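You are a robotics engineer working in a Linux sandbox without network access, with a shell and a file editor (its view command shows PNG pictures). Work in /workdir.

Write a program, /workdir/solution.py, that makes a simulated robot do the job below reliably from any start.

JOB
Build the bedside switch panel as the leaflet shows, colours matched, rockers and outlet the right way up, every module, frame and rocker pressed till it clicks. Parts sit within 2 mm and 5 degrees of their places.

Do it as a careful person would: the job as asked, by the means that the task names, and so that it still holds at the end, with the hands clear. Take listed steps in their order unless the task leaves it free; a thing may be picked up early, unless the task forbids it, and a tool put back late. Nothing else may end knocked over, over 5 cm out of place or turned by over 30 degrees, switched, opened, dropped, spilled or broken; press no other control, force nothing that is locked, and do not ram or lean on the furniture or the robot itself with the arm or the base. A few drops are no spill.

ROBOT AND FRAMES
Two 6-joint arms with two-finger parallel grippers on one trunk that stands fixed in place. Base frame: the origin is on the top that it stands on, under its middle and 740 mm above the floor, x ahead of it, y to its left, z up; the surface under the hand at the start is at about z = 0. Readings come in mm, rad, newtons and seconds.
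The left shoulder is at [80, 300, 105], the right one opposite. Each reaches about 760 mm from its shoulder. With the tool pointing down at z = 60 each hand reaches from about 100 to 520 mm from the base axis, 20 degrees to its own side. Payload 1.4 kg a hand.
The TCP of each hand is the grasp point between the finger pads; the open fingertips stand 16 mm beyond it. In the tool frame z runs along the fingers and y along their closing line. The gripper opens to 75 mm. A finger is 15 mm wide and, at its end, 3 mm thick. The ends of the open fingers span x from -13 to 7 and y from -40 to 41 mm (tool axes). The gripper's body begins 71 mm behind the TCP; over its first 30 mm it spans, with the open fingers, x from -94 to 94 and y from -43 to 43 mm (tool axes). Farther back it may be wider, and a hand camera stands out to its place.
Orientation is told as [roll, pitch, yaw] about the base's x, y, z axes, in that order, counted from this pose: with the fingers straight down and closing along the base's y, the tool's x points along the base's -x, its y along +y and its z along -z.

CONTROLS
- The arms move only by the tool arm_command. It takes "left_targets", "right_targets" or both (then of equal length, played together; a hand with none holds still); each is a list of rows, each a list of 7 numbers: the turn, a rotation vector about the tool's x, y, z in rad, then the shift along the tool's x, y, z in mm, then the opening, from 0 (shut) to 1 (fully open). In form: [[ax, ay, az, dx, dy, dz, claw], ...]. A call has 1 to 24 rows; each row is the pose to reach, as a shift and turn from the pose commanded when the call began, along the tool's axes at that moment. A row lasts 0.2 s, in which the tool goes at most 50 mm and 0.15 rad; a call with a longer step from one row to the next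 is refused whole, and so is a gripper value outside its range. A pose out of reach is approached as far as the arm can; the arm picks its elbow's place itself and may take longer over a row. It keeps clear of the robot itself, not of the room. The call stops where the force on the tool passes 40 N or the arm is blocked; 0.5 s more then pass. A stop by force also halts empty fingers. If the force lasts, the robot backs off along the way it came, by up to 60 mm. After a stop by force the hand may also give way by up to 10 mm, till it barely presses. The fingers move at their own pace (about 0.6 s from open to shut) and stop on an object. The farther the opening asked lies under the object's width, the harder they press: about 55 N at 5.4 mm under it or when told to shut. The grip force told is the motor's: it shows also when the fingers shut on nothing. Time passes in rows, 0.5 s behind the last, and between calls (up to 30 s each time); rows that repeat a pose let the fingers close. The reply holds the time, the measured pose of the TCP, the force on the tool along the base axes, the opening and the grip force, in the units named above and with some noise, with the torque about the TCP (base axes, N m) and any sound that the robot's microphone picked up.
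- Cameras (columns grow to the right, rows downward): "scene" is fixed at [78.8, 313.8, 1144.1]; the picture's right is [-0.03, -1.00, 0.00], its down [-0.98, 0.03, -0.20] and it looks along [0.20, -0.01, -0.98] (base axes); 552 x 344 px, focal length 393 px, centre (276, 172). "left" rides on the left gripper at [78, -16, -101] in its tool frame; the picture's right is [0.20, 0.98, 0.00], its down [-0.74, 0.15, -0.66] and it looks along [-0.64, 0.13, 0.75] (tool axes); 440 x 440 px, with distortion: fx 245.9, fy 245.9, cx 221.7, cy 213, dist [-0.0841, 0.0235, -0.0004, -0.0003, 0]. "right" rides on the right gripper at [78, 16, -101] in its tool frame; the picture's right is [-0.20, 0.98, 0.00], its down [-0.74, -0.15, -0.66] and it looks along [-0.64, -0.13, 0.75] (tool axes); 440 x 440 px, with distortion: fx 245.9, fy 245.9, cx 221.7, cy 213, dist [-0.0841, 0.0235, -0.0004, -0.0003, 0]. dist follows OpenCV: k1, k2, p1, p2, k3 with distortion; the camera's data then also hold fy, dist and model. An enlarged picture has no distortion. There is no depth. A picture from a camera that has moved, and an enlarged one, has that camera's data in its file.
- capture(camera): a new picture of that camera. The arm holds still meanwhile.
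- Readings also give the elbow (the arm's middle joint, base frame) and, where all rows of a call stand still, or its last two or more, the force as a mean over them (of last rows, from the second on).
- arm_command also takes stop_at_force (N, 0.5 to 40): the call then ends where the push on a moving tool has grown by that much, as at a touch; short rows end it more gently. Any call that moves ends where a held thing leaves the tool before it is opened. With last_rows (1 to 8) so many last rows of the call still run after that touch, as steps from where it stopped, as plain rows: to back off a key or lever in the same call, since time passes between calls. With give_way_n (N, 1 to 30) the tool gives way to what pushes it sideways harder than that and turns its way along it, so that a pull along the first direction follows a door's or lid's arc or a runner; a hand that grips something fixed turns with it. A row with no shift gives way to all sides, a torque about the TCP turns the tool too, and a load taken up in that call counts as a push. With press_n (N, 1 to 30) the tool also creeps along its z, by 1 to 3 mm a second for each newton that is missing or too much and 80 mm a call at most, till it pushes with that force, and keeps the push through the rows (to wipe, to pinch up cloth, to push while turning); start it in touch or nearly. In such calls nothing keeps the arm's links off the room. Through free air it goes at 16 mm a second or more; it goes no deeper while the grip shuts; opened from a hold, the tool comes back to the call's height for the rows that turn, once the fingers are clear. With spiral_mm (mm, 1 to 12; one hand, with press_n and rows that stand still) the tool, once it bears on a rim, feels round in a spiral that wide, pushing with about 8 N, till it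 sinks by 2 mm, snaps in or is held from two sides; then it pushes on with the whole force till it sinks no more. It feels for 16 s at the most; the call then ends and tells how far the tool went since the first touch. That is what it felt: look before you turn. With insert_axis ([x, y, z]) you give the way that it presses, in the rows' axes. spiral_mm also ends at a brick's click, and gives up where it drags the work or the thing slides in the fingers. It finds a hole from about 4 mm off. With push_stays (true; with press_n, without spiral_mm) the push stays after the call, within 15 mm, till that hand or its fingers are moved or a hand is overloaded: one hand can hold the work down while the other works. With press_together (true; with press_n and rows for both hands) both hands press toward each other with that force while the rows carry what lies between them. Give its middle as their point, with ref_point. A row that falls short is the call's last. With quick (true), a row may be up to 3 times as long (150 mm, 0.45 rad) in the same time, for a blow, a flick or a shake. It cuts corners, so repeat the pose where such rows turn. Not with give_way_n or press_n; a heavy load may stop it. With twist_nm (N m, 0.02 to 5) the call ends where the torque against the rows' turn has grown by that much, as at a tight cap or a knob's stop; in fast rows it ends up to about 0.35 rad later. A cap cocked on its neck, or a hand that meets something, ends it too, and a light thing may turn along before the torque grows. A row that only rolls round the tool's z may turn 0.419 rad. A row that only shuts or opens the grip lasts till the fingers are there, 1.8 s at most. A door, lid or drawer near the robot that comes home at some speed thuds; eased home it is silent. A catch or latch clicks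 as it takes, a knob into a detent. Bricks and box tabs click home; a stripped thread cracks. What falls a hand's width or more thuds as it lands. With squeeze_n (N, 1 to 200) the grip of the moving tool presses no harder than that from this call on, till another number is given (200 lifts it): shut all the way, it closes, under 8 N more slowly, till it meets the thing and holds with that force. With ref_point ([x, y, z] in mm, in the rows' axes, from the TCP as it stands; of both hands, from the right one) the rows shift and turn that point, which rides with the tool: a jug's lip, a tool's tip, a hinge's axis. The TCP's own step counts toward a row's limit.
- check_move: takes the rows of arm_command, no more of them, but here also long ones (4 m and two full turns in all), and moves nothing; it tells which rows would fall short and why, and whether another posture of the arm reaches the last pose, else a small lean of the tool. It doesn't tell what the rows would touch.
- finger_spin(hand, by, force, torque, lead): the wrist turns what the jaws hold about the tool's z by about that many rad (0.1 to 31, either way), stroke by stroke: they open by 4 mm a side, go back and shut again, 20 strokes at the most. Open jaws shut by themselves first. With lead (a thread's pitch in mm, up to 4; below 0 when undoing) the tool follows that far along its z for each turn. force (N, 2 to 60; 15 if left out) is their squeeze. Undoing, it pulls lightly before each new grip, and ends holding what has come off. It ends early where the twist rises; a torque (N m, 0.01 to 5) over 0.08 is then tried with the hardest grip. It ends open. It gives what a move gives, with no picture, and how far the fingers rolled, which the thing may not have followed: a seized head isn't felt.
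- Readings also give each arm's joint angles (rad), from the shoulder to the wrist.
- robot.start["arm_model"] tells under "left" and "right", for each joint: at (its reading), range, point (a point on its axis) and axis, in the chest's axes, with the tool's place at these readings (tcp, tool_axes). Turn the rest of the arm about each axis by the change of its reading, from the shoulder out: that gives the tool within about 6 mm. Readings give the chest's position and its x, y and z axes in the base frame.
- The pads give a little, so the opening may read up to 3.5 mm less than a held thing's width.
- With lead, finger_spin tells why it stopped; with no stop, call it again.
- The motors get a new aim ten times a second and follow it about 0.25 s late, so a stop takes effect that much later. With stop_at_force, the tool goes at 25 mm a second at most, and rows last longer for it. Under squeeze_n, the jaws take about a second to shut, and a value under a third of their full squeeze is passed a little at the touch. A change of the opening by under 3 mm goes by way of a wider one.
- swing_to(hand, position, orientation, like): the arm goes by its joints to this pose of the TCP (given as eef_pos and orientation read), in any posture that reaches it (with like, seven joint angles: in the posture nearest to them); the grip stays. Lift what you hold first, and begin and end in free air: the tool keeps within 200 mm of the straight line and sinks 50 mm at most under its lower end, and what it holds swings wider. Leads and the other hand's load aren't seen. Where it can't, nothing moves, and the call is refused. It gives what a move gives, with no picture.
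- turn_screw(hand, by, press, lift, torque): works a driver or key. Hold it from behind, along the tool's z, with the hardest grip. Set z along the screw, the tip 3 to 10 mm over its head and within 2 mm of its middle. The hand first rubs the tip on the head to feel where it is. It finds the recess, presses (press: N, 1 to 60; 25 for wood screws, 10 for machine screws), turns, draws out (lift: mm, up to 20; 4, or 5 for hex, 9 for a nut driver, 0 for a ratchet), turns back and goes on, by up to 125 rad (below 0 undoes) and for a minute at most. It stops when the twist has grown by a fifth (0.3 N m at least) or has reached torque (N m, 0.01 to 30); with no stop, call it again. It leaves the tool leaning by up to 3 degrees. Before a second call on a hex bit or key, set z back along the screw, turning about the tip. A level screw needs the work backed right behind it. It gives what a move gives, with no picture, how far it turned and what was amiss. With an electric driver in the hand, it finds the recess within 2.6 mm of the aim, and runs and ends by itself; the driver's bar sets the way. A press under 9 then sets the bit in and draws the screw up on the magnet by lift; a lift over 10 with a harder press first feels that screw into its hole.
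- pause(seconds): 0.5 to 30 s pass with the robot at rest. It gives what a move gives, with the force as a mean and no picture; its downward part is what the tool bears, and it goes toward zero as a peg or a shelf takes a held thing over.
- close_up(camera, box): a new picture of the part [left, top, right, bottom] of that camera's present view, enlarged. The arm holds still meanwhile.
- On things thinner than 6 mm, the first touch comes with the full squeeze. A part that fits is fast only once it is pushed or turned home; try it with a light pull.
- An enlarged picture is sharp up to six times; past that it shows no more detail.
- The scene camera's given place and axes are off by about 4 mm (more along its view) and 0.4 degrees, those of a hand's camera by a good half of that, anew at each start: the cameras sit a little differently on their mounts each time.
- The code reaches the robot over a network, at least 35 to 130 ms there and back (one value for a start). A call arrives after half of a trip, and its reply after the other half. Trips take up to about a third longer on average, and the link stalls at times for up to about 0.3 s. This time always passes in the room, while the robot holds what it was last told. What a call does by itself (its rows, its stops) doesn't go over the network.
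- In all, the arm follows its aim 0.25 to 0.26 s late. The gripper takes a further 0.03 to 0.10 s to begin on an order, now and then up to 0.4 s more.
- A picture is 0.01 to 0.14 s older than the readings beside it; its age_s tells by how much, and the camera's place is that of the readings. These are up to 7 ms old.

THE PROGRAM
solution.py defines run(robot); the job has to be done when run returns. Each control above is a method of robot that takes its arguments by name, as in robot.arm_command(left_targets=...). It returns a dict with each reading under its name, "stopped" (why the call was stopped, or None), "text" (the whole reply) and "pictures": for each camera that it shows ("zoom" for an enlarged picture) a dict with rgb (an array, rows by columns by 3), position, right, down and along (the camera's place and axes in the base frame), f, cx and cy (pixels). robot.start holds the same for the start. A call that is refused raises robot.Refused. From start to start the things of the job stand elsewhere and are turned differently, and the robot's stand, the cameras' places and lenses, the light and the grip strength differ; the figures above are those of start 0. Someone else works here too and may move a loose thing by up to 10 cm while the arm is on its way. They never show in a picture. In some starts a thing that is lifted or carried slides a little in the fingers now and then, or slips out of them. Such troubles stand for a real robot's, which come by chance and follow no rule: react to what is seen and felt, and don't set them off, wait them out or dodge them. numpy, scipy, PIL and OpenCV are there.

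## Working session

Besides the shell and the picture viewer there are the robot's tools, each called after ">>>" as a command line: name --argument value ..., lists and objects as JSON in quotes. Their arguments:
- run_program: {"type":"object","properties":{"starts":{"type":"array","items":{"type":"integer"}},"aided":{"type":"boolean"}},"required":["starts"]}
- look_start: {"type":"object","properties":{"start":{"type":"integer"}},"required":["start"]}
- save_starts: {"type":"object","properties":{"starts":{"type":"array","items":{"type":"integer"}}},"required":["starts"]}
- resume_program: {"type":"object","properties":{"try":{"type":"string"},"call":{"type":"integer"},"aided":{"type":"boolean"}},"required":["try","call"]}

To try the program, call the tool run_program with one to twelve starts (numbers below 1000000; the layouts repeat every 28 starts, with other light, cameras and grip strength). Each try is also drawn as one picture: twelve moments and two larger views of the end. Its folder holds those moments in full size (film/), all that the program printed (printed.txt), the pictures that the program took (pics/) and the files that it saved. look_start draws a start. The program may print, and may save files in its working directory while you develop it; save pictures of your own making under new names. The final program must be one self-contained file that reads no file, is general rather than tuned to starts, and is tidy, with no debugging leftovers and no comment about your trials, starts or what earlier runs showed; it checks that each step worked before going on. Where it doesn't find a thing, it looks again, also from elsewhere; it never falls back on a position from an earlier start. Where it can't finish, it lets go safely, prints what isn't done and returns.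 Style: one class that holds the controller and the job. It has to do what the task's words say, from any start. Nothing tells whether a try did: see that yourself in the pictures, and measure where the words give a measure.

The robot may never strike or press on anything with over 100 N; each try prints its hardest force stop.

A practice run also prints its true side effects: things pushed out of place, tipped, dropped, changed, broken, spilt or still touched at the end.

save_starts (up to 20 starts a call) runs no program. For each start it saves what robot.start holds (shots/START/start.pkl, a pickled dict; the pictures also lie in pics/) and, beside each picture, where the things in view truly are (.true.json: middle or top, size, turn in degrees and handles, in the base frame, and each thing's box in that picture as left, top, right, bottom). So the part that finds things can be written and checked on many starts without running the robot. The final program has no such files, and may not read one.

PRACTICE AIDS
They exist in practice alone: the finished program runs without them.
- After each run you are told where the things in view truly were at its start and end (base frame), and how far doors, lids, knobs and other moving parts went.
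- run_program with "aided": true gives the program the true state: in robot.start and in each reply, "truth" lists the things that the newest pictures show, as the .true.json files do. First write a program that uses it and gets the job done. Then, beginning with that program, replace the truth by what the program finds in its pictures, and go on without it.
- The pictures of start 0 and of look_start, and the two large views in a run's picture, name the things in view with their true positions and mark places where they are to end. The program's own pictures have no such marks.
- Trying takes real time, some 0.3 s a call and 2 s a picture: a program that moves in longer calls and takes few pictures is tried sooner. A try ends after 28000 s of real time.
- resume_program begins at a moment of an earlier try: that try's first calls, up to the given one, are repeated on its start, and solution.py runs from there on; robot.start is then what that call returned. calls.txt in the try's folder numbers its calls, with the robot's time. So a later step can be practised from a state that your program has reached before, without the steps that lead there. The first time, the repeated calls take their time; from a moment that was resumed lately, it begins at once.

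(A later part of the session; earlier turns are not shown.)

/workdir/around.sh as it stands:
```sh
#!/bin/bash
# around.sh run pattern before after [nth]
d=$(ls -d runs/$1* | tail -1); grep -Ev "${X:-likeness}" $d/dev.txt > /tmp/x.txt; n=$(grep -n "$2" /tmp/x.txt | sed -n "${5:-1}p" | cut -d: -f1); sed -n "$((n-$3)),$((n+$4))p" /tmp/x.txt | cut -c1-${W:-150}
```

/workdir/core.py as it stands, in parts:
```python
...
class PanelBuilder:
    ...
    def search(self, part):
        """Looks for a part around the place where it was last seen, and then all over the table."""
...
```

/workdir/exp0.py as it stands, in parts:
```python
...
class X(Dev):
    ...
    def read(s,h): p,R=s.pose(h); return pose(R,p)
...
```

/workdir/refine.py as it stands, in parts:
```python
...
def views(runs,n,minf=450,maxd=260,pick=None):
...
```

>>> run_program --starts '[80,81,82,83,86,89,91,97,98,102,104,106]' --aided true

```text
start 80: the program ran to its end; ended at 1306 s after 556 calls; force stops 0; side effects: none; picture: runs/036_start80/film.png
truly, at the start (base frame, mm): switch box middle [312.0, 299.0, 26.0], turned -91.0 degrees; red switch module middle [202.0, 559.0, 18.0], turned -103.0 degrees; do-not-disturb rocker middle [323.0, -2.0, 5.0], turned 75.0 degrees; green switch module middle [556.0, 609.0, 18.0], turned 168.0 degrees; make-up-room rocker middle [206.0, 17.0, 5.0], turned -128.0 degrees; blue switch module middle [385.0, 615.0, 18.0], turned -61.0 degrees; bed lamp rocker middle [194.0, 77.0, 5.0], turned -127.0 degrees; yellow switch module middle [80.0, 625.0, 18.0], turned 56.0 degrees; desk lamp rocker middle [332.0, 63.0, 5.0], turned -169.0 degrees; grey switch module middle [304.0, 592.0, 18.0], turned -26.0 degrees; master rocker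 middle [451.0, 2.0, 5.0], turned -74.0 degrees; outlet module middle [323.0, 685.0, 18.0], turned 87.0 degrees; cover frame middle [464.0, 484.0, 6.0], turned -125.0 degrees; cover frame middle [458.0, 355.0, 6.0], turned -86.0 degrees; cover frame middle [437.0, 253.0, 6.0], turned -90.0 degrees; cover frame middle [462.0, 130.0, 6.0], turned -97.0 degrees
truly, at the end (base frame, mm): switch box middle [312.0, 299.0, 26.0], turned -91.0 degrees; red switch module middle [315.0, 439.0, 46.0], turned -91.0 degrees; do-not-disturb rocker middle [315.0, 439.0, 65.0], turned -90.0 degrees; green switch module middle [315.0, 417.0, 46.0], turned -91.0 degrees; make-up-room rocker middle [315.0, 417.0, 65.0], turned -91.0 degrees; blue switch module middle [313.0, 353.0, 46.0], turned 89.0 degrees; bed lamp rocker middle [314.0, 353.0, 65.0], turned -91.0 degrees; yellow switch module middle [313.0, 331.0, 46.0], turned -91.0 degrees; desk lamp rocker middle [313.0, 331.0, 65.0], turned -91.0 degrees; grey switch module middle [311.0, 256.0, 46.0], turned 89.0 degrees; master rocker middle [311.0, 256.0, 65.0], turned -91.0 degrees; outlet module middle [310.0, 170.0, 46.0], turned -91.0 degrees; cover frame middle [315.0, 428.0, 58.0], turned 89.0 degrees; cover frame middle [313.0, 342.0, 58.0], turned -91.0 degrees; cover frame middle [311.0, 256.0, 58.0], turned 179.0 degrees; cover frame middle [310.0, 170.0, 58.0], turned 89.0 degrees
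The panel is built.

start 81: the program ran to its end; ended at 1236 s after 568 calls; force stops 0; side effects: none; picture: runs/036_start81/film.png
truly, at the start (base frame, mm): switch box middle [254.0, 320.0, 26.0], turned -75.0 degrees; red switch module middle [85.0, 441.0, 18.0], turned -4.0 degrees; do-not-disturb rocker middle [251.0, -7.0, 5.0], turned 176.0 degrees; green switch module middle [527.0, 674.0, 18.0], turned -84.0 degrees; make-up-room rocker middle [116.0, 163.0, 5.0], turned 1.0 degrees; blue switch module middle [498.0, 575.0, 18.0], turned -104.0 degrees; bed lamp rocker middle [137.0, 55.0, 5.0], turned 110.0 degrees; yellow switch module middle [209.0, 628.0, 18.0], turned 48.0 degrees; desk lamp rocker middle [283.0, 80.0, 5.0], turned -75.0 degrees; grey switch module middle [307.0, 586.0, 18.0], turned 165.0 degrees; master rocker middle [381.0, 1.0, 5.0], turned -99.0 degrees; outlet module middle [431.0, 636.0, 18.0], turned -19.0 degrees; cover frame middle [468.0, 483.0, 6.0], turned 98.0 degrees; cover frame middle [437.0, 364.0, 6.0], turned -101.0 degrees; cover frame middle [450.0, 250.0, 6.0], turned -79.0 degrees; cover frame middle [440.0, 137.0, 6.0], turned 169.0 degrees
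truly, at the end (base frame, mm): switch box middle [254.0, 320.0, 26.0], turned -75.0 degrees; red switch module middle [216.0, 455.0, 46.0], turned 106.0 degrees; do-not-disturb rocker middle [216.0, 455.0, 65.0], turned -75.0 degrees; green switch module middle [222.0, 433.0, 46.0], turned 106.0 degrees; make-up-room rocker middle [222.0, 433.0, 65.0], turned -76.0 degrees; blue switch module middle [239.0, 372.0, 46.0], turned 105.0 degrees; bed lamp rocker middle [239.0, 372.0, 65.0], turned -75.0 degrees; yellow switch module middle [245.0, 350.0, 46.0], turned -75.0 degrees; desk lamp rocker middle [245.0, 350.0, 65.0], turned -74.0 degrees; grey switch module middle [265.0, 278.0, 46.0], turned -74.0 degrees; master rocker middle [265.0, 278.0, 65.0], turned -75.0 degrees; outlet module middle [288.0, 195.0, 46.0], turned -75.0 degrees; cover frame middle [219.0, 444.0, 58.0], turned 106.0 degrees; cover frame middle [242.0, 361.0, 58.0], turned 106.0 degrees; cover frame middle [265.0, 278.0, 58.0], turned -165.0 degrees; cover frame middle [288.0, 195.0, 58.0], turned 15.0 degrees
The panel is built.

start 82: the program ran to its end; ended at 1711 s after 735 calls; force stops 0; side effects: none; picture: runs/036_start82/film.png
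truly, at the start (base frame, mm): switch box middle [275.0, 103.0, 26.0], turned -92.0 degrees; red switch module middle [245.0, 337.0, 18.0], turned -72.0 degrees; do-not-disturb rocker middle [328.0, -221.0, 5.0], turned -173.0 degrees; green switch module middle [557.0, 350.0, 18.0], turned 166.0 degrees; make-up-room rocker middle [98.0, -25.0, 5.0], turned 4.0 degrees; blue switch module middle [450.0, 377.0, 18.0], turned -114.0 degrees; bed lamp rocker middle [103.0, -162.0, 5.0], turned 24.0 degrees; yellow switch module middle [202.0, 448.0, 18.0], turned -123.0 degrees; desk lamp rocker middle [245.0, -142.0, 5.0], turned 24.0 degrees; grey switch module middle [277.0, 400.0, 18.0], turned -105.0 degrees; master rocker middle [396.0, -227.0, 5.0], turned 16.0 degrees; outlet module middle [303.0, 482.0, 18.0], turned -81.0 degrees; cover frame middle [472.0, 289.0, 6.0], turned -162.0 degrees; cover frame middle [411.0, 160.0, 6.0], turned -6.0 degrees; cover frame middle [437.0, 39.0, 6.0], turned -87.0 degrees; cover frame middle [434.0, -77.0, 6.0], turned -76.0 degrees
truly, at the end (base frame, mm): switch box middle [275.0, 103.0, 26.0], turned -92.0 degrees; do-not-disturb rocker middle [279.0, 244.0, 65.0], turned -92.0 degrees; make-up-room rocker middle [279.0, 221.0, 65.0], turned -92.0 degrees; bed lamp rocker middle [277.0, 158.0, 65.0], turned -92.0 degrees; yellow switch module middle [276.0, 135.0, 46.0], turned 88.0 degrees; desk lamp rocker middle [276.0, 135.0, 65.0], turned -92.0 degrees; grey switch module middle [273.0, 60.0, 46.0], turned -92.0 degrees; master rocker middle [273.0, 60.0, 65.0], turned -92.0 degrees; outlet module middle [271.0, -25.0, 46.0], turned -92.0 degrees; cover frame middle [279.0, 232.0, 58.0], turned 178.0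 degrees; cover frame middle [276.0, 146.0, 58.0], turned 178.0 degrees; cover frame middle [273.0, 60.0, 58.0], turned 178.0 degrees; cover frame middle [271.0, -25.0, 58.0], turned -92.0 degrees; conditioner bottle middle [332.0, -395.0, 65.0], turned -90.0 degrees; body wash bottle middle [412.0, -395.0, 65.0], turned -90.0 degrees; drip grid middle [322.0, -323.0, 13.0], turned 0.0 degrees
blue rocker: left arm: left hand out of reach, approached as far as the arm can
The panel is built.

start 83: the program ran to its end; ended at 1915 s after 802 calls; force stops 0; side effects: none; picture: runs/036_start83/film.png
truly, at the start (base frame, mm): switch box middle [306.0, -7.0, 26.0], turned -88.0 degrees; red switch module middle [222.0, 266.0, 18.0], turned -107.0 degrees; do-not-disturb rocker middle [341.0, -352.0, 5.0], turned 96.0 degrees; green switch module middle [518.0, 337.0, 18.0], turned -68.0 degrees; make-up-room rocker middle [182.0, -310.0, 5.0], turned -98.0 degrees; blue switch module middle [446.0, 266.0, 18.0], turned 137.0 degrees; bed lamp rocker middle [174.0, -236.0, 5.0], turned 120.0 degrees; yellow switch module middle [220.0, 335.0, 18.0], turned -145.0 degrees; desk lamp rocker middle [312.0, -250.0, 5.0], turned -127.0 degrees; grey switch module middle [365.0, 244.0, 18.0], turned 101.0 degrees; master rocker middle [434.0, -263.0, 5.0], turned 11.0 degrees; outlet module middle [400.0, 344.0, 18.0], turned 169.0 degrees; cover frame middle [483.0, 170.0, 6.0], turned 176.0 degrees; cover frame middle [437.0, 68.0, 6.0], turned -90.0 degrees; cover frame middle [479.0, -44.0, 6.0], turned -162.0 degrees; cover frame middle [437.0, -162.0, 6.0], turned -90.0 degrees
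truly, at the end (base frame, mm): switch box middle [306.0, -7.0, 26.0], turned -88.0 degrees; do-not-disturb rocker middle [301.0, 133.0, 66.0], turned -88.0 degrees; make-up-room rocker middle [302.0, 111.0, 65.0], turned -87.0 degrees; bed lamp rocker middle [304.0, 47.0, 65.0], turned -88.0 degrees; yellow switch module middle [305.0, 25.0, 46.0], turned 92.0 degrees; desk lamp rocker middle [305.0, 25.0, 65.0], turned -88.0 degrees; grey switch module middle [308.0, -50.0, 46.0], turned 92.0 degrees; master rocker middle [308.0, -50.0, 65.0], turned -89.0 degrees; outlet module middle [311.0, -136.0, 46.0], turned -88.0 degrees; cover frame middle [301.0, 122.0, 58.0], turned 2.0 degrees; cover frame middle [304.0, 36.0, 58.0], turned -88.0 degrees; cover frame middle [308.0, -50.0, 58.0], turned -178.0 degrees; cover frame middle [311.0, -136.0, 58.0], turned -88.0 degrees; drip grid middle [322.0, -423.0, 13.0], turned 0.0 degrees; conditioner bottle middle [332.0, -495.0, 65.0], turned -90.0 degrees; body wash bottle middle [412.0, -495.0, 65.0], turned -90.0 degrees
frame 2: left arm: stopped in row 1 (left hand): the held thing left the tool; the commanded pose is now the measured one
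green rocker: left arm: stopped in row 8 (left hand): the held thing left the tool; the commanded pose is now the measured one
The panel is built.

start 86: the program ran to its end; ended at 1161 s after 511 calls; force stops 0; side effects: none; picture: runs/036_start86/film.png
truly, at the start (base frame, mm): switch box middle [314.0, 313.0, 26.0], turned -88.0 degrees; red switch module middle [140.0, 528.0, 18.0], turned 107.0 degrees; do-not-disturb rocker middle [276.0, -4.0, 5.0], turned -20.0 degrees; green switch module middle [554.0, 646.0, 18.0], turned -45.0 degrees; make-up-room rocker middle [193.0, 141.0, 5.0], turned -174.0 degrees; blue switch module middle [483.0, 558.0, 18.0], turned 93.0 degrees; bed lamp rocker middle [207.0, 20.0, 5.0], turned 31.0 degrees; yellow switch module middle [233.0, 637.0, 18.0], turned -20.0 degrees; desk lamp rocker middle [316.0, 66.0, 5.0], turned 116.0 degrees; grey switch module middle [323.0, 580.0, 18.0], turned 69.0 degrees; master rocker middle [383.0, 45.0, 5.0], turned -105.0 degrees; outlet module middle [407.0, 653.0, 18.0], turned -2.0 degrees; cover frame middle [478.0, 473.0, 6.0], turned 89.0 degrees; cover frame middle [437.0, 368.0, 6.0], turned -90.0 degrees; cover frame middle [454.0, 257.0, 6.0], turned 71.0 degrees; cover frame middle [444.0, 134.0, 6.0], turned -85.0 degrees
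truly, at the end (base frame, mm): switch box middle [314.0, 313.0, 26.0], turned -88.0 degrees; red switch module middle [310.0, 454.0, 46.0], turned -88.0 degrees; do-not-disturb rocker middle [310.0, 454.0, 65.0], turned -89.0 degrees; green switch module middle [311.0, 431.0, 47.0], turned 91.0 degrees; make-up-room rocker middle [311.0, 431.0, 66.0], turned -88.0 degrees; blue switch module middle [313.0, 368.0, 46.0], turned -88.0 degrees; bed lamp rocker middle [313.0, 368.0, 65.0], turned -88.0 degrees; yellow switch module middle [313.0, 345.0, 47.0], turned 92.0 degrees; desk lamp rocker middle [313.0, 345.0, 66.0], turned -88.0 degrees; grey switch module middle [315.0, 270.0, 46.0], turned -88.0 degrees; master rocker middle [315.0, 270.0, 65.0], turned -89.0 degrees; outlet module middle [318.0, 184.0, 46.0], turned -88.0 degrees; cover frame middle [310.0, 442.0, 58.0], turned 91.0 degrees; cover frame middle [313.0, 356.0, 58.0], turned -178.0 degrees; cover frame middle [315.0, 270.0, 58.0], turned -88.0 degrees; cover frame middle [318.0, 184.0, 58.0], turned -178.0 degrees
The panel is built.

start 89: the program ran to its end; ended at 1468 s after 647 calls; force stops 0; side effects: none; picture: runs/036_start89/film.png
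truly, at the start (base frame, mm): switch box middle [278.0, 326.0, 26.0], turned -89.0 degrees; red switch module middle [217.0, 582.0, 18.0], turned 53.0 degrees; green switch module middle [580.0, 633.0, 18.0], turned 74.0 degrees; make-up-room rocker middle [148.0, 75.0, 5.0], turned 15.0 degrees; blue switch module middle [447.0, 587.0, 18.0], turned 133.0 degrees; bed lamp rocker middle [207.0, -53.0, 5.0], turned -123.0 degrees; desk lamp rocker middle [276.0, 18.0, 5.0], turned -127.0 degrees; grey switch module middle [371.0, 595.0, 18.0], turned -74.0 degrees; outlet module middle [329.0, 671.0, 18.0], turned -107.0 degrees; cover frame middle [427.0, 481.0, 6.0], turned -83.0 degrees; cover frame middle [437.0, 368.0, 6.0], turned -90.0 degrees; cover frame middle [431.0, 250.0, 6.0], turned 20.0 degrees; cover frame middle [476.0, 122.0, 6.0], turned -97.0 degrees; brown pump head middle [411.0, -270.0, 9.0], turned -90.0 degrees; body wash bottle middle [412.0, -195.0, 65.0], turned -90.0 degrees; green pump head middle [331.0, -270.0, 9.0], turned -90.0 degrees
truly, at the end (base frame, mm): switch box middle [278.0, 326.0, 26.0], turned -89.0 degrees; red switch module middle [275.0, 466.0, 46.0], turned 92.0 degrees; do-not-disturb rocker middle [275.0, 466.0, 65.0], turned -88.0 degrees; green switch module middle [275.0, 443.0, 46.0], turned 92.0 degrees; make-up-room rocker middle [275.0, 443.0, 65.0], turned -88.0 degrees; blue switch module middle [277.0, 380.0, 46.0], turned -88.0 degrees; bed lamp rocker middle [277.0, 380.0, 65.0], turned -88.0 degrees; yellow switch module middle [278.0, 357.0, 46.0], turned -88.0 degrees; desk lamp rocker middle [278.0, 357.0, 65.0], turned -88.0 degrees; grey switch module middle [279.0, 283.0, 46.0], turned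 91.0 degrees; master rocker middle [279.0, 283.0, 65.0], turned -89.0 degrees; outlet module middle [282.0, 197.0, 46.0], turned -88.0 degrees; cover frame middle [275.0, 455.0, 58.0], turned -88.0 degrees; cover frame middle [277.0, 369.0, 58.0], turned -179.0 degrees; cover frame middle [279.0, 283.0, 58.0], turned -88.0 degrees; cover frame middle [282.0, 197.0, 58.0], turned 92.0 degrees
blue module: left arm: stopped in row 2 (left hand): the held thing left the tool; the commanded pose is now the measured one
The panel is built.

start 91: the program ran to its end; ended at 1396 s after 605 calls; force stops 0; side effects: none; picture: runs/036_start91/film.png
truly, at the start (base frame, mm): switch box middle [278.0, 320.0, 26.0], turned -88.0 degrees; red switch module middle [260.0, 591.0, 18.0], turned -112.0 degrees; do-not-disturb rocker middle [399.0, -28.0, 5.0], turned 61.0 degrees; green switch module middle [547.0, 676.0, 18.0], turned 88.0 degrees; make-up-room rocker middle [153.0, 140.0, 5.0], turned -86.0 degrees; blue switch module middle [479.0, 569.0, 18.0], turned 77.0 degrees; bed lamp rocker middle [322.0, -29.0, 5.0], turned -86.0 degrees; yellow switch module middle [145.0, 605.0, 18.0], turned -106.0 degrees; desk lamp rocker middle [375.0, 97.0, 5.0], turned -86.0 degrees; grey switch module middle [412.0, 580.0, 18.0], turned -85.0 degrees; master rocker middle [496.0, 44.0, 5.0], turned 9.0 degrees; outlet module middle [340.0, 662.0, 18.0], turned 165.0 degrees; cover frame middle [465.0, 487.0, 6.0], turned -103.0 degrees; cover frame middle [432.0, 363.0, 6.0], turned 173.0 degrees; cover frame middle [461.0, 250.0, 6.0], turned -90.0 degrees; cover frame middle [459.0, 146.0, 6.0], turned -1.0 degrees
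truly, at the end (base frame, mm): switch box middle [279.0, 320.0, 26.0], turned -88.0 degrees; red switch module middle [275.0, 460.0, 46.0], turned -88.0 degrees; do-not-disturb rocker middle [275.0, 460.0, 65.0], turned -88.0 degrees; green switch module middle [275.0, 438.0, 46.0], turned -88.0 degrees; make-up-room rocker middle [275.0, 438.0, 65.0], turned -89.0 degrees; blue switch module middle [277.0, 374.0, 46.0], turned -88.0 degrees; bed lamp rocker middle [277.0, 374.0, 65.0], turned -88.0 degrees; yellow switch module middle [278.0, 352.0, 46.0], turned 92.0 degrees; desk lamp rocker middle [278.0, 352.0, 65.0], turned -88.0 degrees; grey switch module middle [280.0, 277.0, 46.0], turned 92.0 degrees; master rocker middle [280.0, 277.0, 65.0], turned -89.0 degrees; outlet module middle [282.0, 191.0, 46.0], turned -88.0 degrees; cover frame middle [275.0, 449.0, 58.0], turned -88.0 degrees; cover frame middle [277.0, 363.0, 58.0], turned 2.0 degrees; cover frame middle [280.0, 277.0, 58.0], turned -88.0 degrees; cover frame middle [282.0, 191.0, 58.0], turned 2.0 degrees
green module: the left hand does not reach there
The panel is built.

start 97: the program ran to its end; ended at 1454 s after 630 calls; force stops 0; side effects: none; picture: runs/036_start97/film.png
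truly, at the start (base frame, mm): switch box middle [285.0, 119.0, 26.0], turned -92.0 degrees; red switch module middle [235.0, 358.0, 18.0], turned 33.0 degrees; do-not-disturb rocker middle [381.0, -266.0, 5.0], turned 113.0 degrees; green switch module middle [441.0, 461.0, 18.0], turned -73.0 degrees; make-up-room rocker middle [297.0, -189.0, 5.0], turned -53.0 degrees; blue switch module middle [455.0, 363.0, 18.0], turned 62.0 degrees; desk lamp rocker middle [355.0, -153.0, 5.0], turned -166.0 degrees; grey switch module middle [355.0, 402.0, 18.0], turned -83.0 degrees; master rocker middle [554.0, -148.0, 5.0], turned 111.0 degrees; outlet module middle [285.0, 473.0, 18.0], turned 81.0 degrees; cover frame middle [425.0, 279.0, 6.0], turned -98.0 degrees; cover frame middle [437.0, 168.0, 6.0], turned -90.0 degrees; cover frame middle [440.0, 53.0, 6.0], turned 116.0 degrees; cover frame middle [437.0, -62.0, 6.0], turned -90.0 degrees; body wash bottle middle [412.0, -395.0, 65.0], turned -90.0 degrees; conditioner bottle middle [332.0, -395.0, 65.0], turned -90.0 degrees
truly, at the end (base frame, mm): switch box middle [285.0, 119.0, 26.0], turned -92.0 degrees; red switch module middle [289.0, 259.0, 46.0], turned -92.0 degrees; green switch module middle [288.0, 236.0, 46.0], turned 88.0 degrees; blue switch module middle [286.0, 173.0, 46.0], turned -91.0 degrees; bed lamp rocker middle [286.0, 173.0, 65.0], turned -92.0 degrees; yellow switch module middle [286.0, 150.0, 46.0], turned -91.0 degrees; desk lamp rocker middle [286.0, 150.0, 65.0], turned -92.0 degrees; grey switch module middle [284.0, 76.0, 46.0], turned 88.0 degrees; master rocker middle [284.0, 76.0, 65.0], turned -92.0 degrees; outlet module middle [281.0, -10.0, 46.0], turned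 -92.0 degrees; cover frame middle [289.0, 248.0, 58.0], turned 87.0 degrees; cover frame middle [286.0, 162.0, 58.0], turned 88.0 degrees; cover frame middle [284.0, 76.0, 58.0], turned 89.0 degrees; cover frame middle [281.0, -10.0, 58.0], turned -92.0 degrees; leaflet middle [643.0, 152.0, 133.0], turned -91.0 degrees; shampoo bottle middle [252.0, -395.0, 65.0], turned -90.0 degrees
red rocker: right arm: stopped in row 1 (right hand): the held thing left the tool; the commanded pose is now the measured one
The panel is built.

start 98: the program ran to its end; ended at 1547 s after 661 calls; force stops 0; side effects: none; picture: runs/036_start98/film.png
truly, at the start (base frame, mm): switch box middle [301.0, 61.0, 26.0], turned -92.0 degrees; red switch module middle [166.0, 225.0, 18.0], turned 66.0 degrees; do-not-disturb rocker middle [379.0, -290.0, 5.0], turned 48.0 degrees; green switch module middle [403.0, 426.0, 18.0], turned 52.0 degrees; make-up-room rocker middle [149.0, -99.0, 5.0], turned 171.0 degrees; blue switch module middle [480.0, 335.0, 18.0], turned -89.0 degrees; yellow switch module middle [266.0, 319.0, 18.0], turned -89.0 degrees; desk lamp rocker middle [287.0, -269.0, 5.0], turned 139.0 degrees; grey switch module middle [342.0, 304.0, 18.0], turned -87.0 degrees; master rocker middle [479.0, -270.0, 5.0], turned -96.0 degrees; outlet module middle [326.0, 383.0, 18.0], turned 44.0 degrees; cover frame middle [450.0, 238.0, 6.0], turned -77.0 degrees; cover frame middle [476.0, 111.0, 6.0], turned -92.0 degrees; cover frame middle [479.0, 0.0, 6.0], turned -84.0 degrees; cover frame middle [454.0, -109.0, 6.0], turned -81.0 degrees; drip grid middle [322.0, -373.0, 13.0], turned 0.0 degrees
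truly, at the end (base frame, mm): switch box middle [301.0, 61.0, 26.0], turned -92.0 degrees; do-not-disturb rocker middle [306.0, 202.0, 65.0], turned -92.0 degrees; green switch module middle [305.0, 179.0, 46.0], turned -92.0 degrees; make-up-room rocker middle [305.0, 179.0, 65.0], turned -93.0 degrees; blue switch module middle [303.0, 116.0, 46.0], turned 88.0 degrees; bed lamp rocker middle [303.0, 116.0, 65.0], turned -91.0 degrees; yellow switch module middle [302.0, 93.0, 46.0], turned 88.0 degrees; desk lamp rocker middle [302.0, 93.0, 65.0], turned -92.0 degrees; grey switch module middle [300.0, 18.0, 46.0], turned 88.0 degrees; master rocker middle [300.0, 18.0, 65.0], turned -92.0 degrees; outlet module middle [297.0, -68.0, 46.0], turned -92.0 degrees; cover frame middle [306.0, 190.0, 58.0], turned 178.0 degrees; cover frame middle [303.0, 104.0, 58.0], turned 179.0 degrees; cover frame middle [300.0, 18.0, 58.0], turned -92.0 degrees; cover frame middle [297.0, -68.0, 58.0], turned -91.0 degrees; drip grid middle [322.0, -373.0, 13.0], turned 0.0 degrees
frame 2: left arm: stopped in row 7 (left hand): the held thing left the tool; the commanded pose is now the measured one
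frame 3: the right hand does not reach there
The panel is built.

start 102: the program ran to its end; ended at 1445 s after 600 calls; force stops 0; side effects: none; picture: runs/036_start102/film.png
truly, at the start (base frame, mm): switch box middle [279.0, 302.0, 26.0], turned -89.0 degrees; do-not-disturb rocker middle [442.0, -26.0, 5.0], turned -35.0 degrees; green switch module middle [457.0, 654.0, 18.0], turned -121.0 degrees; make-up-room rocker middle [127.0, 164.0, 5.0], turned -93.0 degrees; blue switch module middle [364.0, 570.0, 18.0], turned 98.0 degrees; bed lamp rocker middle [232.0, -55.0, 5.0], turned 101.0 degrees; yellow switch module middle [148.0, 619.0, 18.0], turned -64.0 degrees; desk lamp rocker middle [318.0, 25.0, 5.0], turned 100.0 degrees; master rocker middle [553.0, 37.0, 5.0], turned -65.0 degrees; cover frame middle [452.0, 474.0, 6.0], turned -101.0 degrees; cover frame middle [434.0, 356.0, 6.0], turned -93.0 degrees; cover frame middle [418.0, 245.0, 6.0], turned -80.0 degrees; cover frame middle [424.0, 123.0, 6.0], turned -81.0 degrees; brown pump head middle [411.0, -270.0, 9.0], turned -90.0 degrees; body wash bottle middle [412.0, -195.0, 65.0], turned -90.0 degrees; green pump head middle [331.0, -270.0, 9.0], turned -90.0 degrees
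truly, at the end (base frame, mm): switch box middle [279.0, 302.0, 26.0], turned -89.0 degrees; red switch module middle [278.0, 443.0, 46.0], turned 91.0 degrees; do-not-disturb rocker middle [278.0, 443.0, 65.0], turned -89.0 degrees; green switch module middle [278.0, 420.0, 46.0], turned 91.0 degrees; make-up-room rocker middle [278.0, 420.0, 65.0], turned -89.0 degrees; blue switch module middle [279.0, 357.0, 46.0], turned -89.0 degrees; bed lamp rocker middle [279.0, 357.0, 65.0], turned -90.0 degrees; yellow switch module middle [279.0, 334.0, 46.0], turned -89.0 degrees; desk lamp rocker middle [279.0, 334.0, 65.0], turned -90.0 degrees; grey switch module middle [280.0, 259.0, 46.0], turned 90.0 degrees; master rocker middle [280.0, 259.0, 65.0], turned -89.0 degrees; outlet module middle [281.0, 173.0, 46.0], turned -89.0 degrees; cover frame middle [278.0, 431.0, 58.0], turned 90.0 degrees; cover frame middle [279.0, 345.0, 58.0], turned -179.0 degrees; cover frame middle [280.0, 259.0, 58.0], turned -180.0 degrees; cover frame middle [281.0, 173.0, 58.0], turned -179.0 degrees
The panel is built.

start 104: the program ran to its end; ended at 1655 s after 681 calls; force stops 0; side effects: none; picture: runs/036_start104/film.png
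truly, at the start (base frame, mm): switch box middle [270.0, 93.0, 26.0], turned -93.0 degrees; red switch module middle [240.0, 329.0, 18.0], turned -115.0 degrees; do-not-disturb rocker middle [373.0, -268.0, 5.0], turned -149.0 degrees; green switch module middle [291.0, 389.0, 18.0], turned -78.0 degrees; make-up-room rocker middle [123.0, -5.0, 5.0], turned 77.0 degrees; blue switch module middle [575.0, 361.0, 18.0], turned 0.0 degrees; bed lamp rocker middle [85.0, -177.0, 5.0], turned -163.0 degrees; yellow switch module middle [165.0, 435.0, 18.0], turned 57.0 degrees; desk lamp rocker middle [283.0, -178.0, 5.0], turned -31.0 degrees; grey switch module middle [354.0, 348.0, 18.0], turned -94.0 degrees; master rocker middle [477.0, -178.0, 5.0], turned -91.0 degrees; outlet module middle [430.0, 411.0, 18.0], turned -119.0 degrees; cover frame middle [437.0, 282.0, 6.0], turned -90.0 degrees; cover frame middle [436.0, 180.0, 6.0], turned -90.0 degrees; cover frame middle [430.0, 61.0, 6.0], turned -101.0 degrees; cover frame middle [412.0, -63.0, 6.0], turned -92.0 degrees
truly, at the end (base frame, mm): switch box middle [270.0, 93.0, 26.0], turned -93.0 degrees; do-not-disturb rocker middle [277.0, 233.0, 65.0], turned -93.0 degrees; make-up-room rocker middle [277.0, 210.0, 65.0], turned -93.0 degrees; bed lamp rocker middle [274.0, 147.0, 65.0], turned -92.0 degrees; yellow switch module middle [272.0, 124.0, 46.0], turned 87.0 degrees; desk lamp rocker middle [272.0, 124.0, 65.0], turned -93.0 degrees; grey switch module middle [268.0, 50.0, 46.0], turned 87.0 degrees; master rocker middle [268.0, 50.0, 65.0], turned -93.0 degrees; outlet module middle [264.0, -36.0, 46.0], turned -93.0 degrees; cover frame middle [277.0, 222.0, 58.0], turned -93.0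 degrees; cover frame middle [273.0, 136.0, 58.0], turned 87.0 degrees; cover frame middle [268.0, 50.0, 58.0], turned 87.0 degrees; cover frame middle [264.0, -36.0, 58.0], turned -93.0 degrees; conditioner bottle middle [332.0, -395.0, 65.0], turned -90.0 degrees; drip grid middle [322.0, -323.0, 13.0], turned 0.0 degrees; body wash bottle middle [412.0, -395.0, 65.0], turned -90.0 degrees
blue rocker: right arm: stopped in row 4 (right hand): the held thing left the tool; the commanded pose is now the measured one
The panel is built.

start 106: the program ran to its end; ended at 1462 s after 609 calls; force stops 0; side effects: none; picture: runs/036_start106/film.png
truly, at the start (base frame, mm): switch box middle [290.0, 10.0, 26.0], turned -90.0 degrees; red switch module middle [139.0, 186.0, 18.0], turned -176.0 degrees; do-not-disturb rocker middle [305.0, -316.0, 5.0], turned 145.0 degrees; green switch module middle [574.0, 297.0, 18.0], turned 115.0 degrees; make-up-room rocker middle [271.0, -229.0, 5.0], turned 165.0 degrees; blue switch module middle [353.0, 253.0, 18.0], turned -94.0 degrees; bed lamp rocker middle [234.0, -338.0, 5.0], turned 145.0 degrees; yellow switch module middle [145.0, 326.0, 18.0], turned -55.0 degrees; desk lamp rocker middle [383.0, -221.0, 5.0], turned 4.0 degrees; grey switch module middle [397.0, 164.0, 18.0], turned -94.0 degrees; master rocker middle [446.0, -281.0, 5.0], turned 143.0 degrees; outlet module middle [468.0, 386.0, 18.0], turned 152.0 degrees; cover frame middle [481.0, 198.0, 6.0], turned -93.0 degrees; cover frame middle [458.0, 64.0, 6.0], turned 113.0 degrees; cover frame middle [423.0, -59.0, 6.0], turned -93.0 degrees; cover frame middle [457.0, -168.0, 6.0], turned -96.0 degrees
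truly, at the end (base frame, mm): switch box middle [290.0, 10.0, 26.0], turned -90.0 degrees; red switch module middle [290.0, 150.0, 46.0], turned 90.0 degrees; do-not-disturb rocker middle [290.0, 150.0, 65.0], turned -91.0 degrees; green switch module middle [290.0, 127.0, 46.0], turned -90.0 degrees; make-up-room rocker middle [290.0, 127.0, 65.0], turned -90.0 degrees; blue switch module middle [290.0, 64.0, 46.0], turned 90.0 degrees; bed lamp rocker middle [290.0, 64.0, 65.0], turned -90.0 degrees; yellow switch module middle [290.0, 41.0, 46.0], turned 90.0 degrees; desk lamp rocker middle [290.0, 41.0, 65.0], turned -90.0 degrees; grey switch module middle [290.0, -33.0, 46.0], turned -90.0 degrees; master rocker middle [290.0, -33.0, 65.0], turned -91.0 degrees; outlet module middle [289.0, -119.0, 46.0], turned -90.0 degrees; cover frame middle [290.0, 139.0, 58.0], turned 89.0 degrees; cover frame middle [290.0, 53.0, 58.0], turned 0.0 degrees; cover frame middle [290.0, -33.0, 58.0], turned -90.0 degrees; cover frame middle [289.0, -119.0, 58.0], turned 180.0 degrees
The panel is built.
```

```bash
cd /workdir && cat > snaps.py <<'EOF'
import re,glob,sys
for d in sorted(glob.glob('runs/%s_*'%sys.argv[1])):
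    out=[]; cur=None; F=''; ph=''
    L=open(d+'/dev.txt').read().split('\n')
    for i,l in enumerate(L):
        m=re.search(r'^ *\d+ +\d+ (take|press) (\w+) ?(\w*)',l)
        if m: cur=m[2][:2]+(m[3][:1] if m[2]!='frame' else m[3]); ph='t' if m[1]=='press' else 'g'
        if "'heard'" in l:
            s=re.search(r"'heard': '(.*?)'",l)[1]; n=re.search(r'stroke to h (\S+) F (\S+):',L[i+1])
            out.append('%s:%s%s'%(cur,'' if s=='snap' else s.upper(),ph+(n[2].replace('.0','') if n else '?')))
    print(d[-3:],sum('THUD' not in o for o in out),' '.join(out))
EOF
python3 snaps.py 036
```

```text
102 15 rem:g16 grm:g16 blm:g16 yem:g12 grm:g4.5 ou:g4.5 fr1:t1.5 fr2:t5.5 fr3:g3 fr4:t4.5 rer:t4.5 grr:t3.5 blr:g3 yer:t3.5 grr:t2.5
104 15 rem:g16 grm:g16 blm:g12 yem:g16 grm:g2.5 ou:g1.5 fr1:t4.5 fr2:t1.5 fr3:t1.5 fr4:t3.5 rer:g3 grr:t4.5 blr:t3.5 yer:t2.5 grr:t2.5
106 15 rem:g16 grm:g16 blm:g16 yem:g16 grm:g2.5 ou:g4.5 fr1:t4.5 fr2:t5.5 fr3:t3.5 fr4:t2.5 rer:g3 grr:t1.5 blr:g3 yer:g3 grr:t1.5
t80 15 rem:g16 grm:g16 blm:g16 yem:g16 grm:g4.5 ou:g4.5 fr1:t2.5 fr2:t1.5 fr3:t1.5 fr4:t3.5 rer:t3.5 grr:t2.5 blr:g3 yer:t2.5 grr:t2.5
t81 15 rem:g16 grm:g16 blm:g16 yem:g16 grm:g4.5 ou:g3.5 fr1:t7 fr2:t7 fr3:t4.5 fr4:t5.5 rer:g3 grr:t3.5 blr:g3 yer:g3 grr:t4.5
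t82 15 rem:g16 grm:g16 blm:g16 yem:g16 grm:g2.5 ou:g3.5 fr1:t4.5 fr2:t7 fr3:t4.5 fr4:t3.5 rer:t4.5 grr:g3 blr:t4.5 yer:g3 grr:t1.5
t83 15 rem:g16 grm:g16 blm:g16 yem:g16 grm:g3.5 ou:g3.5 fr1:t4.5 fr2:t4.5 fr3:t4.5 fr4:t4.5 rer:g3 grr:t4.5 blr:g3 yer:g3 grr:t1.5
t86 15 rem:g16 grm:g21 blm:g16 yem:g16 grm:g3.5 ou:g4.5 fr1:t3.5 fr2:t5.5 fr3:t5.5 fr4:t4.5 rer:g3 grr:g3 blr:g3 yer:g3 grr:t1.5
t89 15 rem:g16 grm:g16 blm:g16 yem:g16 grm:g7 ou:g5.5 fr1:t4.5 fr2:t3.5 fr3:t3.5 fr4:t3.5 rer:g3 grr:g3 blr:t21 yer:g3 grr:t2.5
t91 15 rem:g16 grm:g16 blm:g16 yem:g16 grm:t4.5 ou:g4.5 fr1:t5.5 fr2:t7 fr3:t4.5 fr4:t5.5 rer:g3 grr:t3.5 blr:g3 yer:g3 grr:t3.5
t97 15 rem:g16 grm:g16 blm:g16 yem:g16 grm:g4.5 ou:g4.5 fr1:t7 fr2:t4.5 fr3:t5.5 fr4:t1.5 rer:t4.5 grr:t4.5 blr:g3 yer:g3 grr:t2.5
t98 15 rem:g16 grm:g16 blm:g16 yem:g16 grm:g2.5 ou:g1.5 fr1:t4.5 fr2:t4.5 fr3:t5.5 fr4:t3.5 rer:g3 grr:t2.5 blr:g3 yer:g3 grr:t1.5
```

View /workdir/runs/036_start97/film.png

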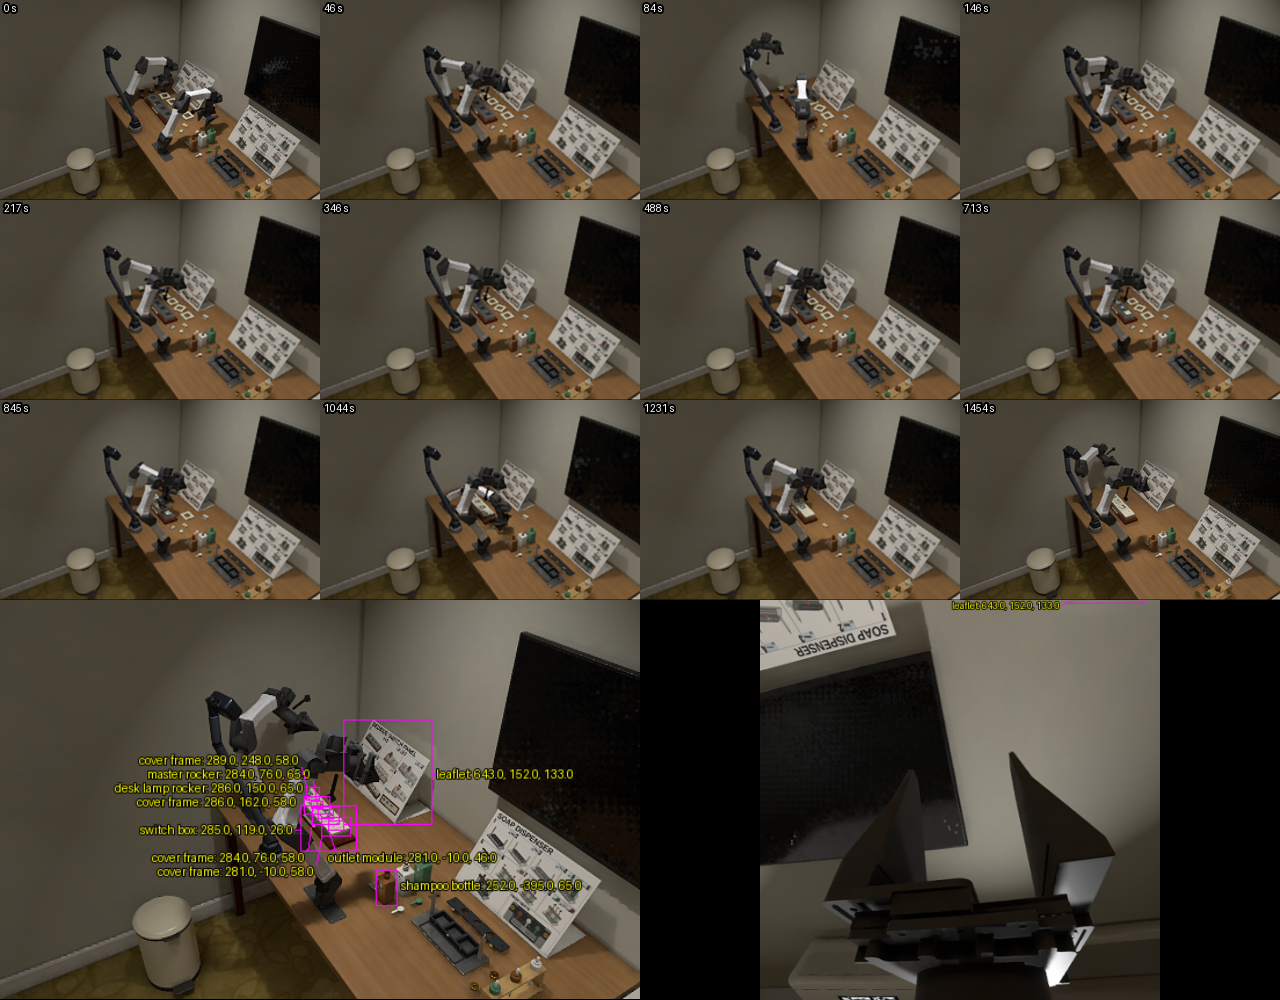

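```bash
cd /workdir && cat > a.py <<'EOF'
import pickle,glob
for r in ('036_start97','036_start86','036_start83'):
    V=pickle.load(open('runs/%s/views.pkl'%r,'rb')); v=V[-1]
    print(r,len(V),[(n,t['centre'],t['foot_top_z'],t['tilt']) for n,t in v['truth'].items() if n.split()[0] in ('red','green','yellow')])
EOF
python3 a.py; ls runs/036_start97 | grep -v view; ls runs/036_start97/film; grep -n "look v" runs/036_start97/dev.txt | tail -14 | cut -c1-60; cat mont.py | head -20
```

```text
036_start97 119 [('red module', [289.0, 259.0, 46.0], [28.0, 64.0], 0), ('red rocker', [289.0, 259.0, 65.0], [60.0, 70.0], 0), ('green module', [288.0, 236.0, 46.0], [28.0, 64.0], 0), ('green rocker', [288.0, 236.0, 65.0], [60.0, 70.0], 0), ('yellow rocker', [286.0, 150.0, 65.0], [60.0, 70.0], 0), ('yellow module', [286.0, 150.0, 46.0], [28.0, 64.0], 0)]
036_start86 99 [('red module', [310.0, 454.0, 46.0], [28.0, 64.0], 0), ('red rocker', [310.0, 454.0, 65.0], [60.0, 70.0], 0), ('green module', [311.0, 431.0, 47.0], [29.0, 65.0], 1), ('green rocker', [311.0, 431.0, 66.0], [61.0, 71.0], 1), ('yellow module', [313.0, 345.0, 47.0], [29.0, 65.0], 1), ('yellow rocker', [313.0, 345.0, 66.0], [61.0, 71.0], 1)]
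036_start83 157 [('red module', [301.0, 133.0, 47.0], [29.0, 65.0], 0), ('red rocker', [301.0, 133.0, 66.0], [61.0, 71.0], 0), ('green module', [302.0, 111.0, 46.0], [28.0, 64.0], 0), ('green rocker', [302.0, 111.0, 65.0], [60.0, 70.0], 0), ('yellow module', [305.0, 25.0, 46.0], [28.0, 64.0], 0), ('yellow rocker', [305.0, 25.0, 65.0], [60.0, 70.0], 0)]
calls.txt
dev.txt
film
film.png
pics
printed.txt
solution.py
00_0s.png
01_46s.png
02_84s.png
03_146s.png
04_217s.png
05_346s.png
06_488s.png
07_713s.png
08_845s.png
09_1044s.png
10_1231s.png
11_1454s.png
1390: 545  1249   look v105 left f 547
1407: 551  1266   look v106 left f 378
1423: 561  1285   look v107 left f 548
1440: 567  1302   look v108 left f 385
1447: 570  1306     look v109 left f 387
1455: 573  1317       look v110 left f 388
1461: 575  1323       look v111 left f 390
1475: 584  1344   look v112 right f 504
1489: 589  1355   look v113 right f 386
1504: 602  1386   look v114 left f 550
1518: 608  1402   look v115 left f 381
1525: 611  1409     look v116 left f 384
1533: 614  1420       look v117 left f 384
1539: 616  1426       look v118 left f 384
import sys,cv2,numpy as np,os
def mont(files,out,cols=3,scale=1.0,label=True):
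    ims=[]
    for f in files:
        im=cv2.imread(f) if isinstance(f,str) else f
        if scale!=1: im=cv2.resize(im,None,fx=scale,fy=scale,interpolation=cv2.INTER_CUBIC if scale>1 else cv2.INTER_AREA)
        if label and isinstance(f,str): cv2.putText(im,os.path.basename(f)[:-4],(3,14),0,0.5,(0,255,255),1)
        ims.append(im)
    H=max(i.shape[0] for i in ims);W=max(i.shape[1] for i in ims)
    ims=[cv2.copyMakeBorder(i,0,H-i.shape[0],0,W-i.shape[1],0) for i in ims]
    while len(ims)%cols: ims.append(ims[0]*0)
    cv2.imwrite(out,np.vstack([np.hstack(ims[i:i+cols]) for i in range(0,len(ims),cols)]))
if __name__=='__main__':
    mont(sys.argv[4:],sys.argv[1],int(sys.argv[2]),float(sys.argv[3]))
```

```bash
cd /workdir && f() { grep -Ev "likeness|held off|box |travelled|settled|fit |look v" runs/$1/dev.txt | awk -v a=$2 -v b=$3 '$1>=a && $1<=b' | sed -E 's/ +/ /g' | sed -E 's/\] \[ ?-?[0-9.]+ -?[0-9.]+ -?[0-9.]+ ?\] force/] F/' | cut -c1-${W:-120}; }; n=$(grep "heard" runs/036_start86/dev.txt | sed -n 2p | awk '{print $1}'); f 036_start86 $((n-12)) $((n+3)); echo;  n=$(grep "heard" runs/036_start89/dev.txt | grep snap | sed -n 13p | awk '{print $1}'); f 036_start89 $((n-17)) $((n+2))
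```

```text
 111 228 stroke to h 14.5 F 3.0: at [-0.1 0.5 15.4] F [-1.1, -0.6, 2.6] w 43.9
 112 231 stroke to h 2.0 F 1.5: at [0.1 0.1 8.8] F [0.4, 1.0, 6.3] w 43.9
 112 231 bear_down left (310 433 69) [310.03 429.24 27.89]
 113 232 stroke to h 0.5 F 1.5: at [0.2 0. 8.5] F [-1.1, 0.8, 6.9] w 43.9
 114 234 stroke to h 0.5 F 2.5: at [0.4 0. 7.7] F [0.4, 0.9, 7.9] w 43.9
 115 235 stroke to h 0.5 F 3.5: at [0.3 0.2 7.4] F [0.9, 1.3, 9.6] w 43.9
 116 236 stroke to h 0.5 F 4.5: at [0.2 0.1 7.3] F [0.1, 0.6, 8.9] w 43.9
 117 237 stroke to h 0.5 F 5.5: at [-0.1 0.3 7.4] F [0.1, 0.9, 10.4] w 43.9
 118 238 stroke to h 0.5 F 7.0: at [-0.2 0.3 6.9] F [-1.0, -0.8, 10.3] w 43.9
 119 240 stroke to h 0.5 F 9.0: at [-0. 0.7 6.2] F [-1.3, 0.0, 11.7] w 43.9
 120 241 stroke to h 0.5 F 12.0: at [-0.4 0.8 5.4] F [-0.4, -0.1, 15.1] w 43.9
 121 242 stroke to h 0.5 F 16.0: at [-0.4 1.2 0.4] F [-0.2, -0.3, 15.5] w 43.9
 122 243 ! arm_command {'heard': 'snap'}
 122 243 stroke to h 0.5 F 21.0: at [-0.3 1.4 -0.2] F [1.3, 0.0, 20.4] w 43.9
 123 245 stroke to h 0.0 F 0.5: at [0.5 0.5 1.7] F [0.3, -0.2, 2.3] w 43.9
 123 245 release left (310 433 69) (313 312 0)
 124 246 grip 52.4 -> 52.7
 125 248 stroke to h 18.0 F 0.0: at [ 0.4 -0.2 16.3] F [0.1, 0.9, -0.2] w 52.7
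 125 248 take blue module
 125 248 way left z [ 0. 0. -1.] y [-0. -1. 0.] at [-1. 0. 42.] open 65 effort 0.4 rest 0.0

 578 1316 stroke to h 0.0 F 3.0: at [1. 1.7 2.1] F [0.3, 0.4, 5.7] w 43.3
 578 1316 release left (277 385 82) (277 325 1)
 579 1318 grip 51.8 -> 51.6
 580 1320 stroke to h 18.0 F 0.0: at [ 0.4 0.3 15.8] F [-0.3, -0.4, -0.3] w 51.4
 580 1320 press blue rocker
 580 1320 approach blue rocker (277 325 1)
 583 1328 stroke to h 2.0 F 0.0: at [1. 1. 3.5] F [0.0, -0.4, -0.6] w 9.1
 583 1328 bear_down left (277 382 87) [276.61 379.28 61.14]
 584 1330 stroke to h 0.5 F 1.5: at [0.6 2.3 0.4] F [0.9, 1.0, 2.0] w 9.1
 585 1331 stroke to h 0.5 F 2.5: at [0.7 2.5 0. ] F [0.1, 0.4, 3.0] w 9.1
 586 1332 stroke to h 0.5 F 3.5: at [ 0.9 2.8 -0.1] F [-1.2, 0.3, 3.9] w 9.1
 587 1333 stroke to h 0.5 F 4.5: at [ 0.8 3.1 -0.2] F [-0.7, 0.0, 4.0] w 9.1
 588 1334 stroke to h 0.5 F 5.5: at [ 0.6 4.1 -0.5] F [0.2, -1.0, 4.6] w 9.1
 589 1335 stroke to h 0.5 F 7.0: at [ 0.7 4.3 -0.8] F [1.4, 0.3, 7.0] w 9.1
 590 1336 stroke to h 0.5 F 9.0: at [ 0.9 3.7 -1. ] F [-0.6, 1.1, 8.6] w 9.0
 591 1338 stroke to h 0.5 F 12.0: at [ 0.5 4.6 -1.3] F [0.5, 0.0, 10.9] w 9.0
 592 1339 stroke to h 0.5 F 16.0: at [ 0.6 4.3 -1.8] F [-1.1, -0.5, 13.7] w 9.0
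 593 1340 ! arm_command {'heard': 'snap'}
 593 1340 stroke to h 0.5 F 21.0: at [-0.1 4.9 -2.4] F [-1.6, -0.1, 18.3] w 9.0
 594 1342 stroke to h 0.0 F 0.5: at [-0.2 2.5 0.6] F [-2.2, -1.8, 0.6] w 9.1
 595 1343 stroke to h 16.0 F 0.0: at [-0.7 0.5 13.8] F [-0.6, 0.5, -0.1] w 9.1
 595 1343 take yellow rocker
 595 1343 way left z [ 0. 0. -1.] y [-0. -1. 0.] at [-0. 0. 20.] open 64 effort 0.0 rest 0.0
```

```bash
cd /workdir && for r in 82 91 98; do echo == $r; X="likeness|fit |held off|box |look v" W=200 ./around.sh 036_start$r "raised.*reach" 9 4 | sed -E 's/ +/ /g'; done; grep -c "check_move" runs/036_*/dev.txt; grep -h "real time" runs/036_*/dev.txt
```

```text
== 82
 580 1344 release left (280 220 79) (276 103 -1)
 581 1345 grip 51.4 -> 51.5
 582 1347 stroke to h 18.0 F 0.0: at [ 0.2 0.5 17.5] [ 0.1 0.2 -0.2] force [0.1, 0.0, -0.7] w 51.1
 582 1347 take blue rocker
 582 1347 way left z [ 0. 0. -1.] y [0. 1. 0.] at [ 0. 0. 20.] open 64 effort 1.4 rest 0.0
 586 1355 travelled left [-1.38 0.72 -0.42 -0.32 -0.02 1.78] [ 108. -157. 45.]
 587 1355 recognise blue rocker 1.90 (104 -166 4 24deg up 1.00) err 0.5 -4.3 0.2deg foot 0 tilt 0
 587 1355 note blue rocker 1.90 (105 -165 0 24deg up 1.00) err 2.1 -3.3 0.2deg foot 0 tilt 0
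 588 1357 ! arm_command {'left hand out of reach, approached as far as the arm can': "row 3 (row 3: the arm would meet the robot's body; short by 5.0 mm and 0.017 rad)"}
 588 1357 raised RuntimeError('left arm: left hand out of reach, approached as far as the arm can')
 588 1357 take blue rocker
 588 1357 way right z [ 0. 0. -1.] y [0. 1. 0.] at [ 0. -0. 20.] open 64 effort 5.8 rest 5.1
 588 1357 resync left
 589 1357 REFUSED swing_to it found no way there; nothing moved
== 91
 85 169 take green module
 85 169 way left z [ 0.16 -0.62 -0.76] y [0.97 0.25 0. ] at [-2. 7. 42.] open 50 effort 14.4 rest 5.9
 88 174 travelled left [ 0.72 0.97 -0.86 -0.72 -0.32 -0.43] [516. 668. 64.]
 89 174 recognise green module 1.60 (539 678 -4 88deg up 1.00) err -7.4 2.1 0.5deg foot 0 tilt 0
 89 174 note green module 1.60 (530 675 0 88deg up 1.00) err -16.7 -1.5 0.5deg foot 0 tilt 0
 90 180 settled miss [-0.3 -0.4 0.6] [-0.1 0. -0. ] bias [ 0 0 -3 3 -1 0]
 91 182 stroke to h 0.0 F 0.8: at [-3.8 -3. -8.3] [-0.9 1.1 -0. ] force [-0.4, 0.3, 0.1] w 49.8
 92 184 grip 0 -> 21.4
 92 184 lose green module [539.63 678.13 13.84]
 92 184 raised RuntimeError('the left hand does not reach there')
 92 184 deliver left green module
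 92 184 free_spot left .
 92 184 put_down left (240 566 -0) (240 566 -0)
 94 190 travelled left [ 1. -0.19 0.79 -1.22 -0.15 -0.19] [233. 554. 61.]
== 98
 334 760 stroke to h 0.5 F 4.5: at [-1. -0.8 -2. ] [0. 0.4 0.2] force [0.7, -0.2, 3.4] w 62.6
 335 762 stroke to h 0.0 F 0.5: at [-1. 0. -1.4] [-0. 0.2 0.2] force [1.0, -0.7, -0.2] w 62.6
 336 764 stroke to h 16.0 F 0.0: at [-0.3 -1. 14.5] [0. 0.2 0.2] force [0.8, -0.5, -0.6] w 62.6
 336 764 take frame 3
 336 764 way right z [ 0. 0. -1.] y [-1. 0. 0.] at [-32. 1. 22.] open 39 effort 1.5 rest 0.7
 338 769 travelled left [ 0. -0.45 -0.7 -0.12 0. 0. ] [230. 301. 466.]
 341 777 travelled right [ 0.76 1.04 -1.03 -0.08 -0.02 0.91] [450. 7. 47.]
 342 777 recognise frame 3 1.83 (478 4 -4 5deg up 1.00) err -0.6 3.8 -0.8deg foot 0 tilt 0
 342 777 note frame 3 1.83 (477 1 0 5deg up 1.00) err -1.8 1.3 -0.8deg foot 0 tilt 0
 342 777 raised RuntimeError('the right hand does not reach there')
 342 777 take frame 3
 342 777 way left z [ 0.2 0. -0.98] y [-0. 1. 0.] at [-2. 32. 23.] open 39 effort 2.5 rest 1.9
 345 786 travelled right [ 0. -0.45 -0.7 -0.12 0. 0. ] [ 235. -297. 472.]
 348 793 travelled left [-0.58 0.88 -0.76 -0.35 0.14 0.66] [473. 34. 44.]
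runs/036_start102/dev.txt:0
runs/036_start104/dev.txt:0
runs/036_start106/dev.txt:0
runs/036_start80/dev.txt:0
runs/036_start81/dev.txt:0
runs/036_start82/dev.txt:0
runs/036_start83/dev.txt:0
runs/036_start86/dev.txt:0
runs/036_start89/dev.txt:0
runs/036_start91/dev.txt:0
runs/036_start97/dev.txt:0
runs/036_start98/dev.txt:0
 600  1444 real time 1940 cpu 123
 681  1655 real time 2139 cpu 161
 609  1462 real time 1903 cpu 128
 556  1306 real time 1785 cpu 116
 568  1236 real time 1655 cpu 110
 735  1711 real time 2240 cpu 171
 802  1915 real time 2471 cpu 183
 511  1161 real time 1533 cpu 105
 647  1468 real time 1980 cpu 144
 605  1396 real time 1846 cpu 114
 630  1454 real time 1855 cpu 135
 661  1547 real time 2025 cpu 144
```

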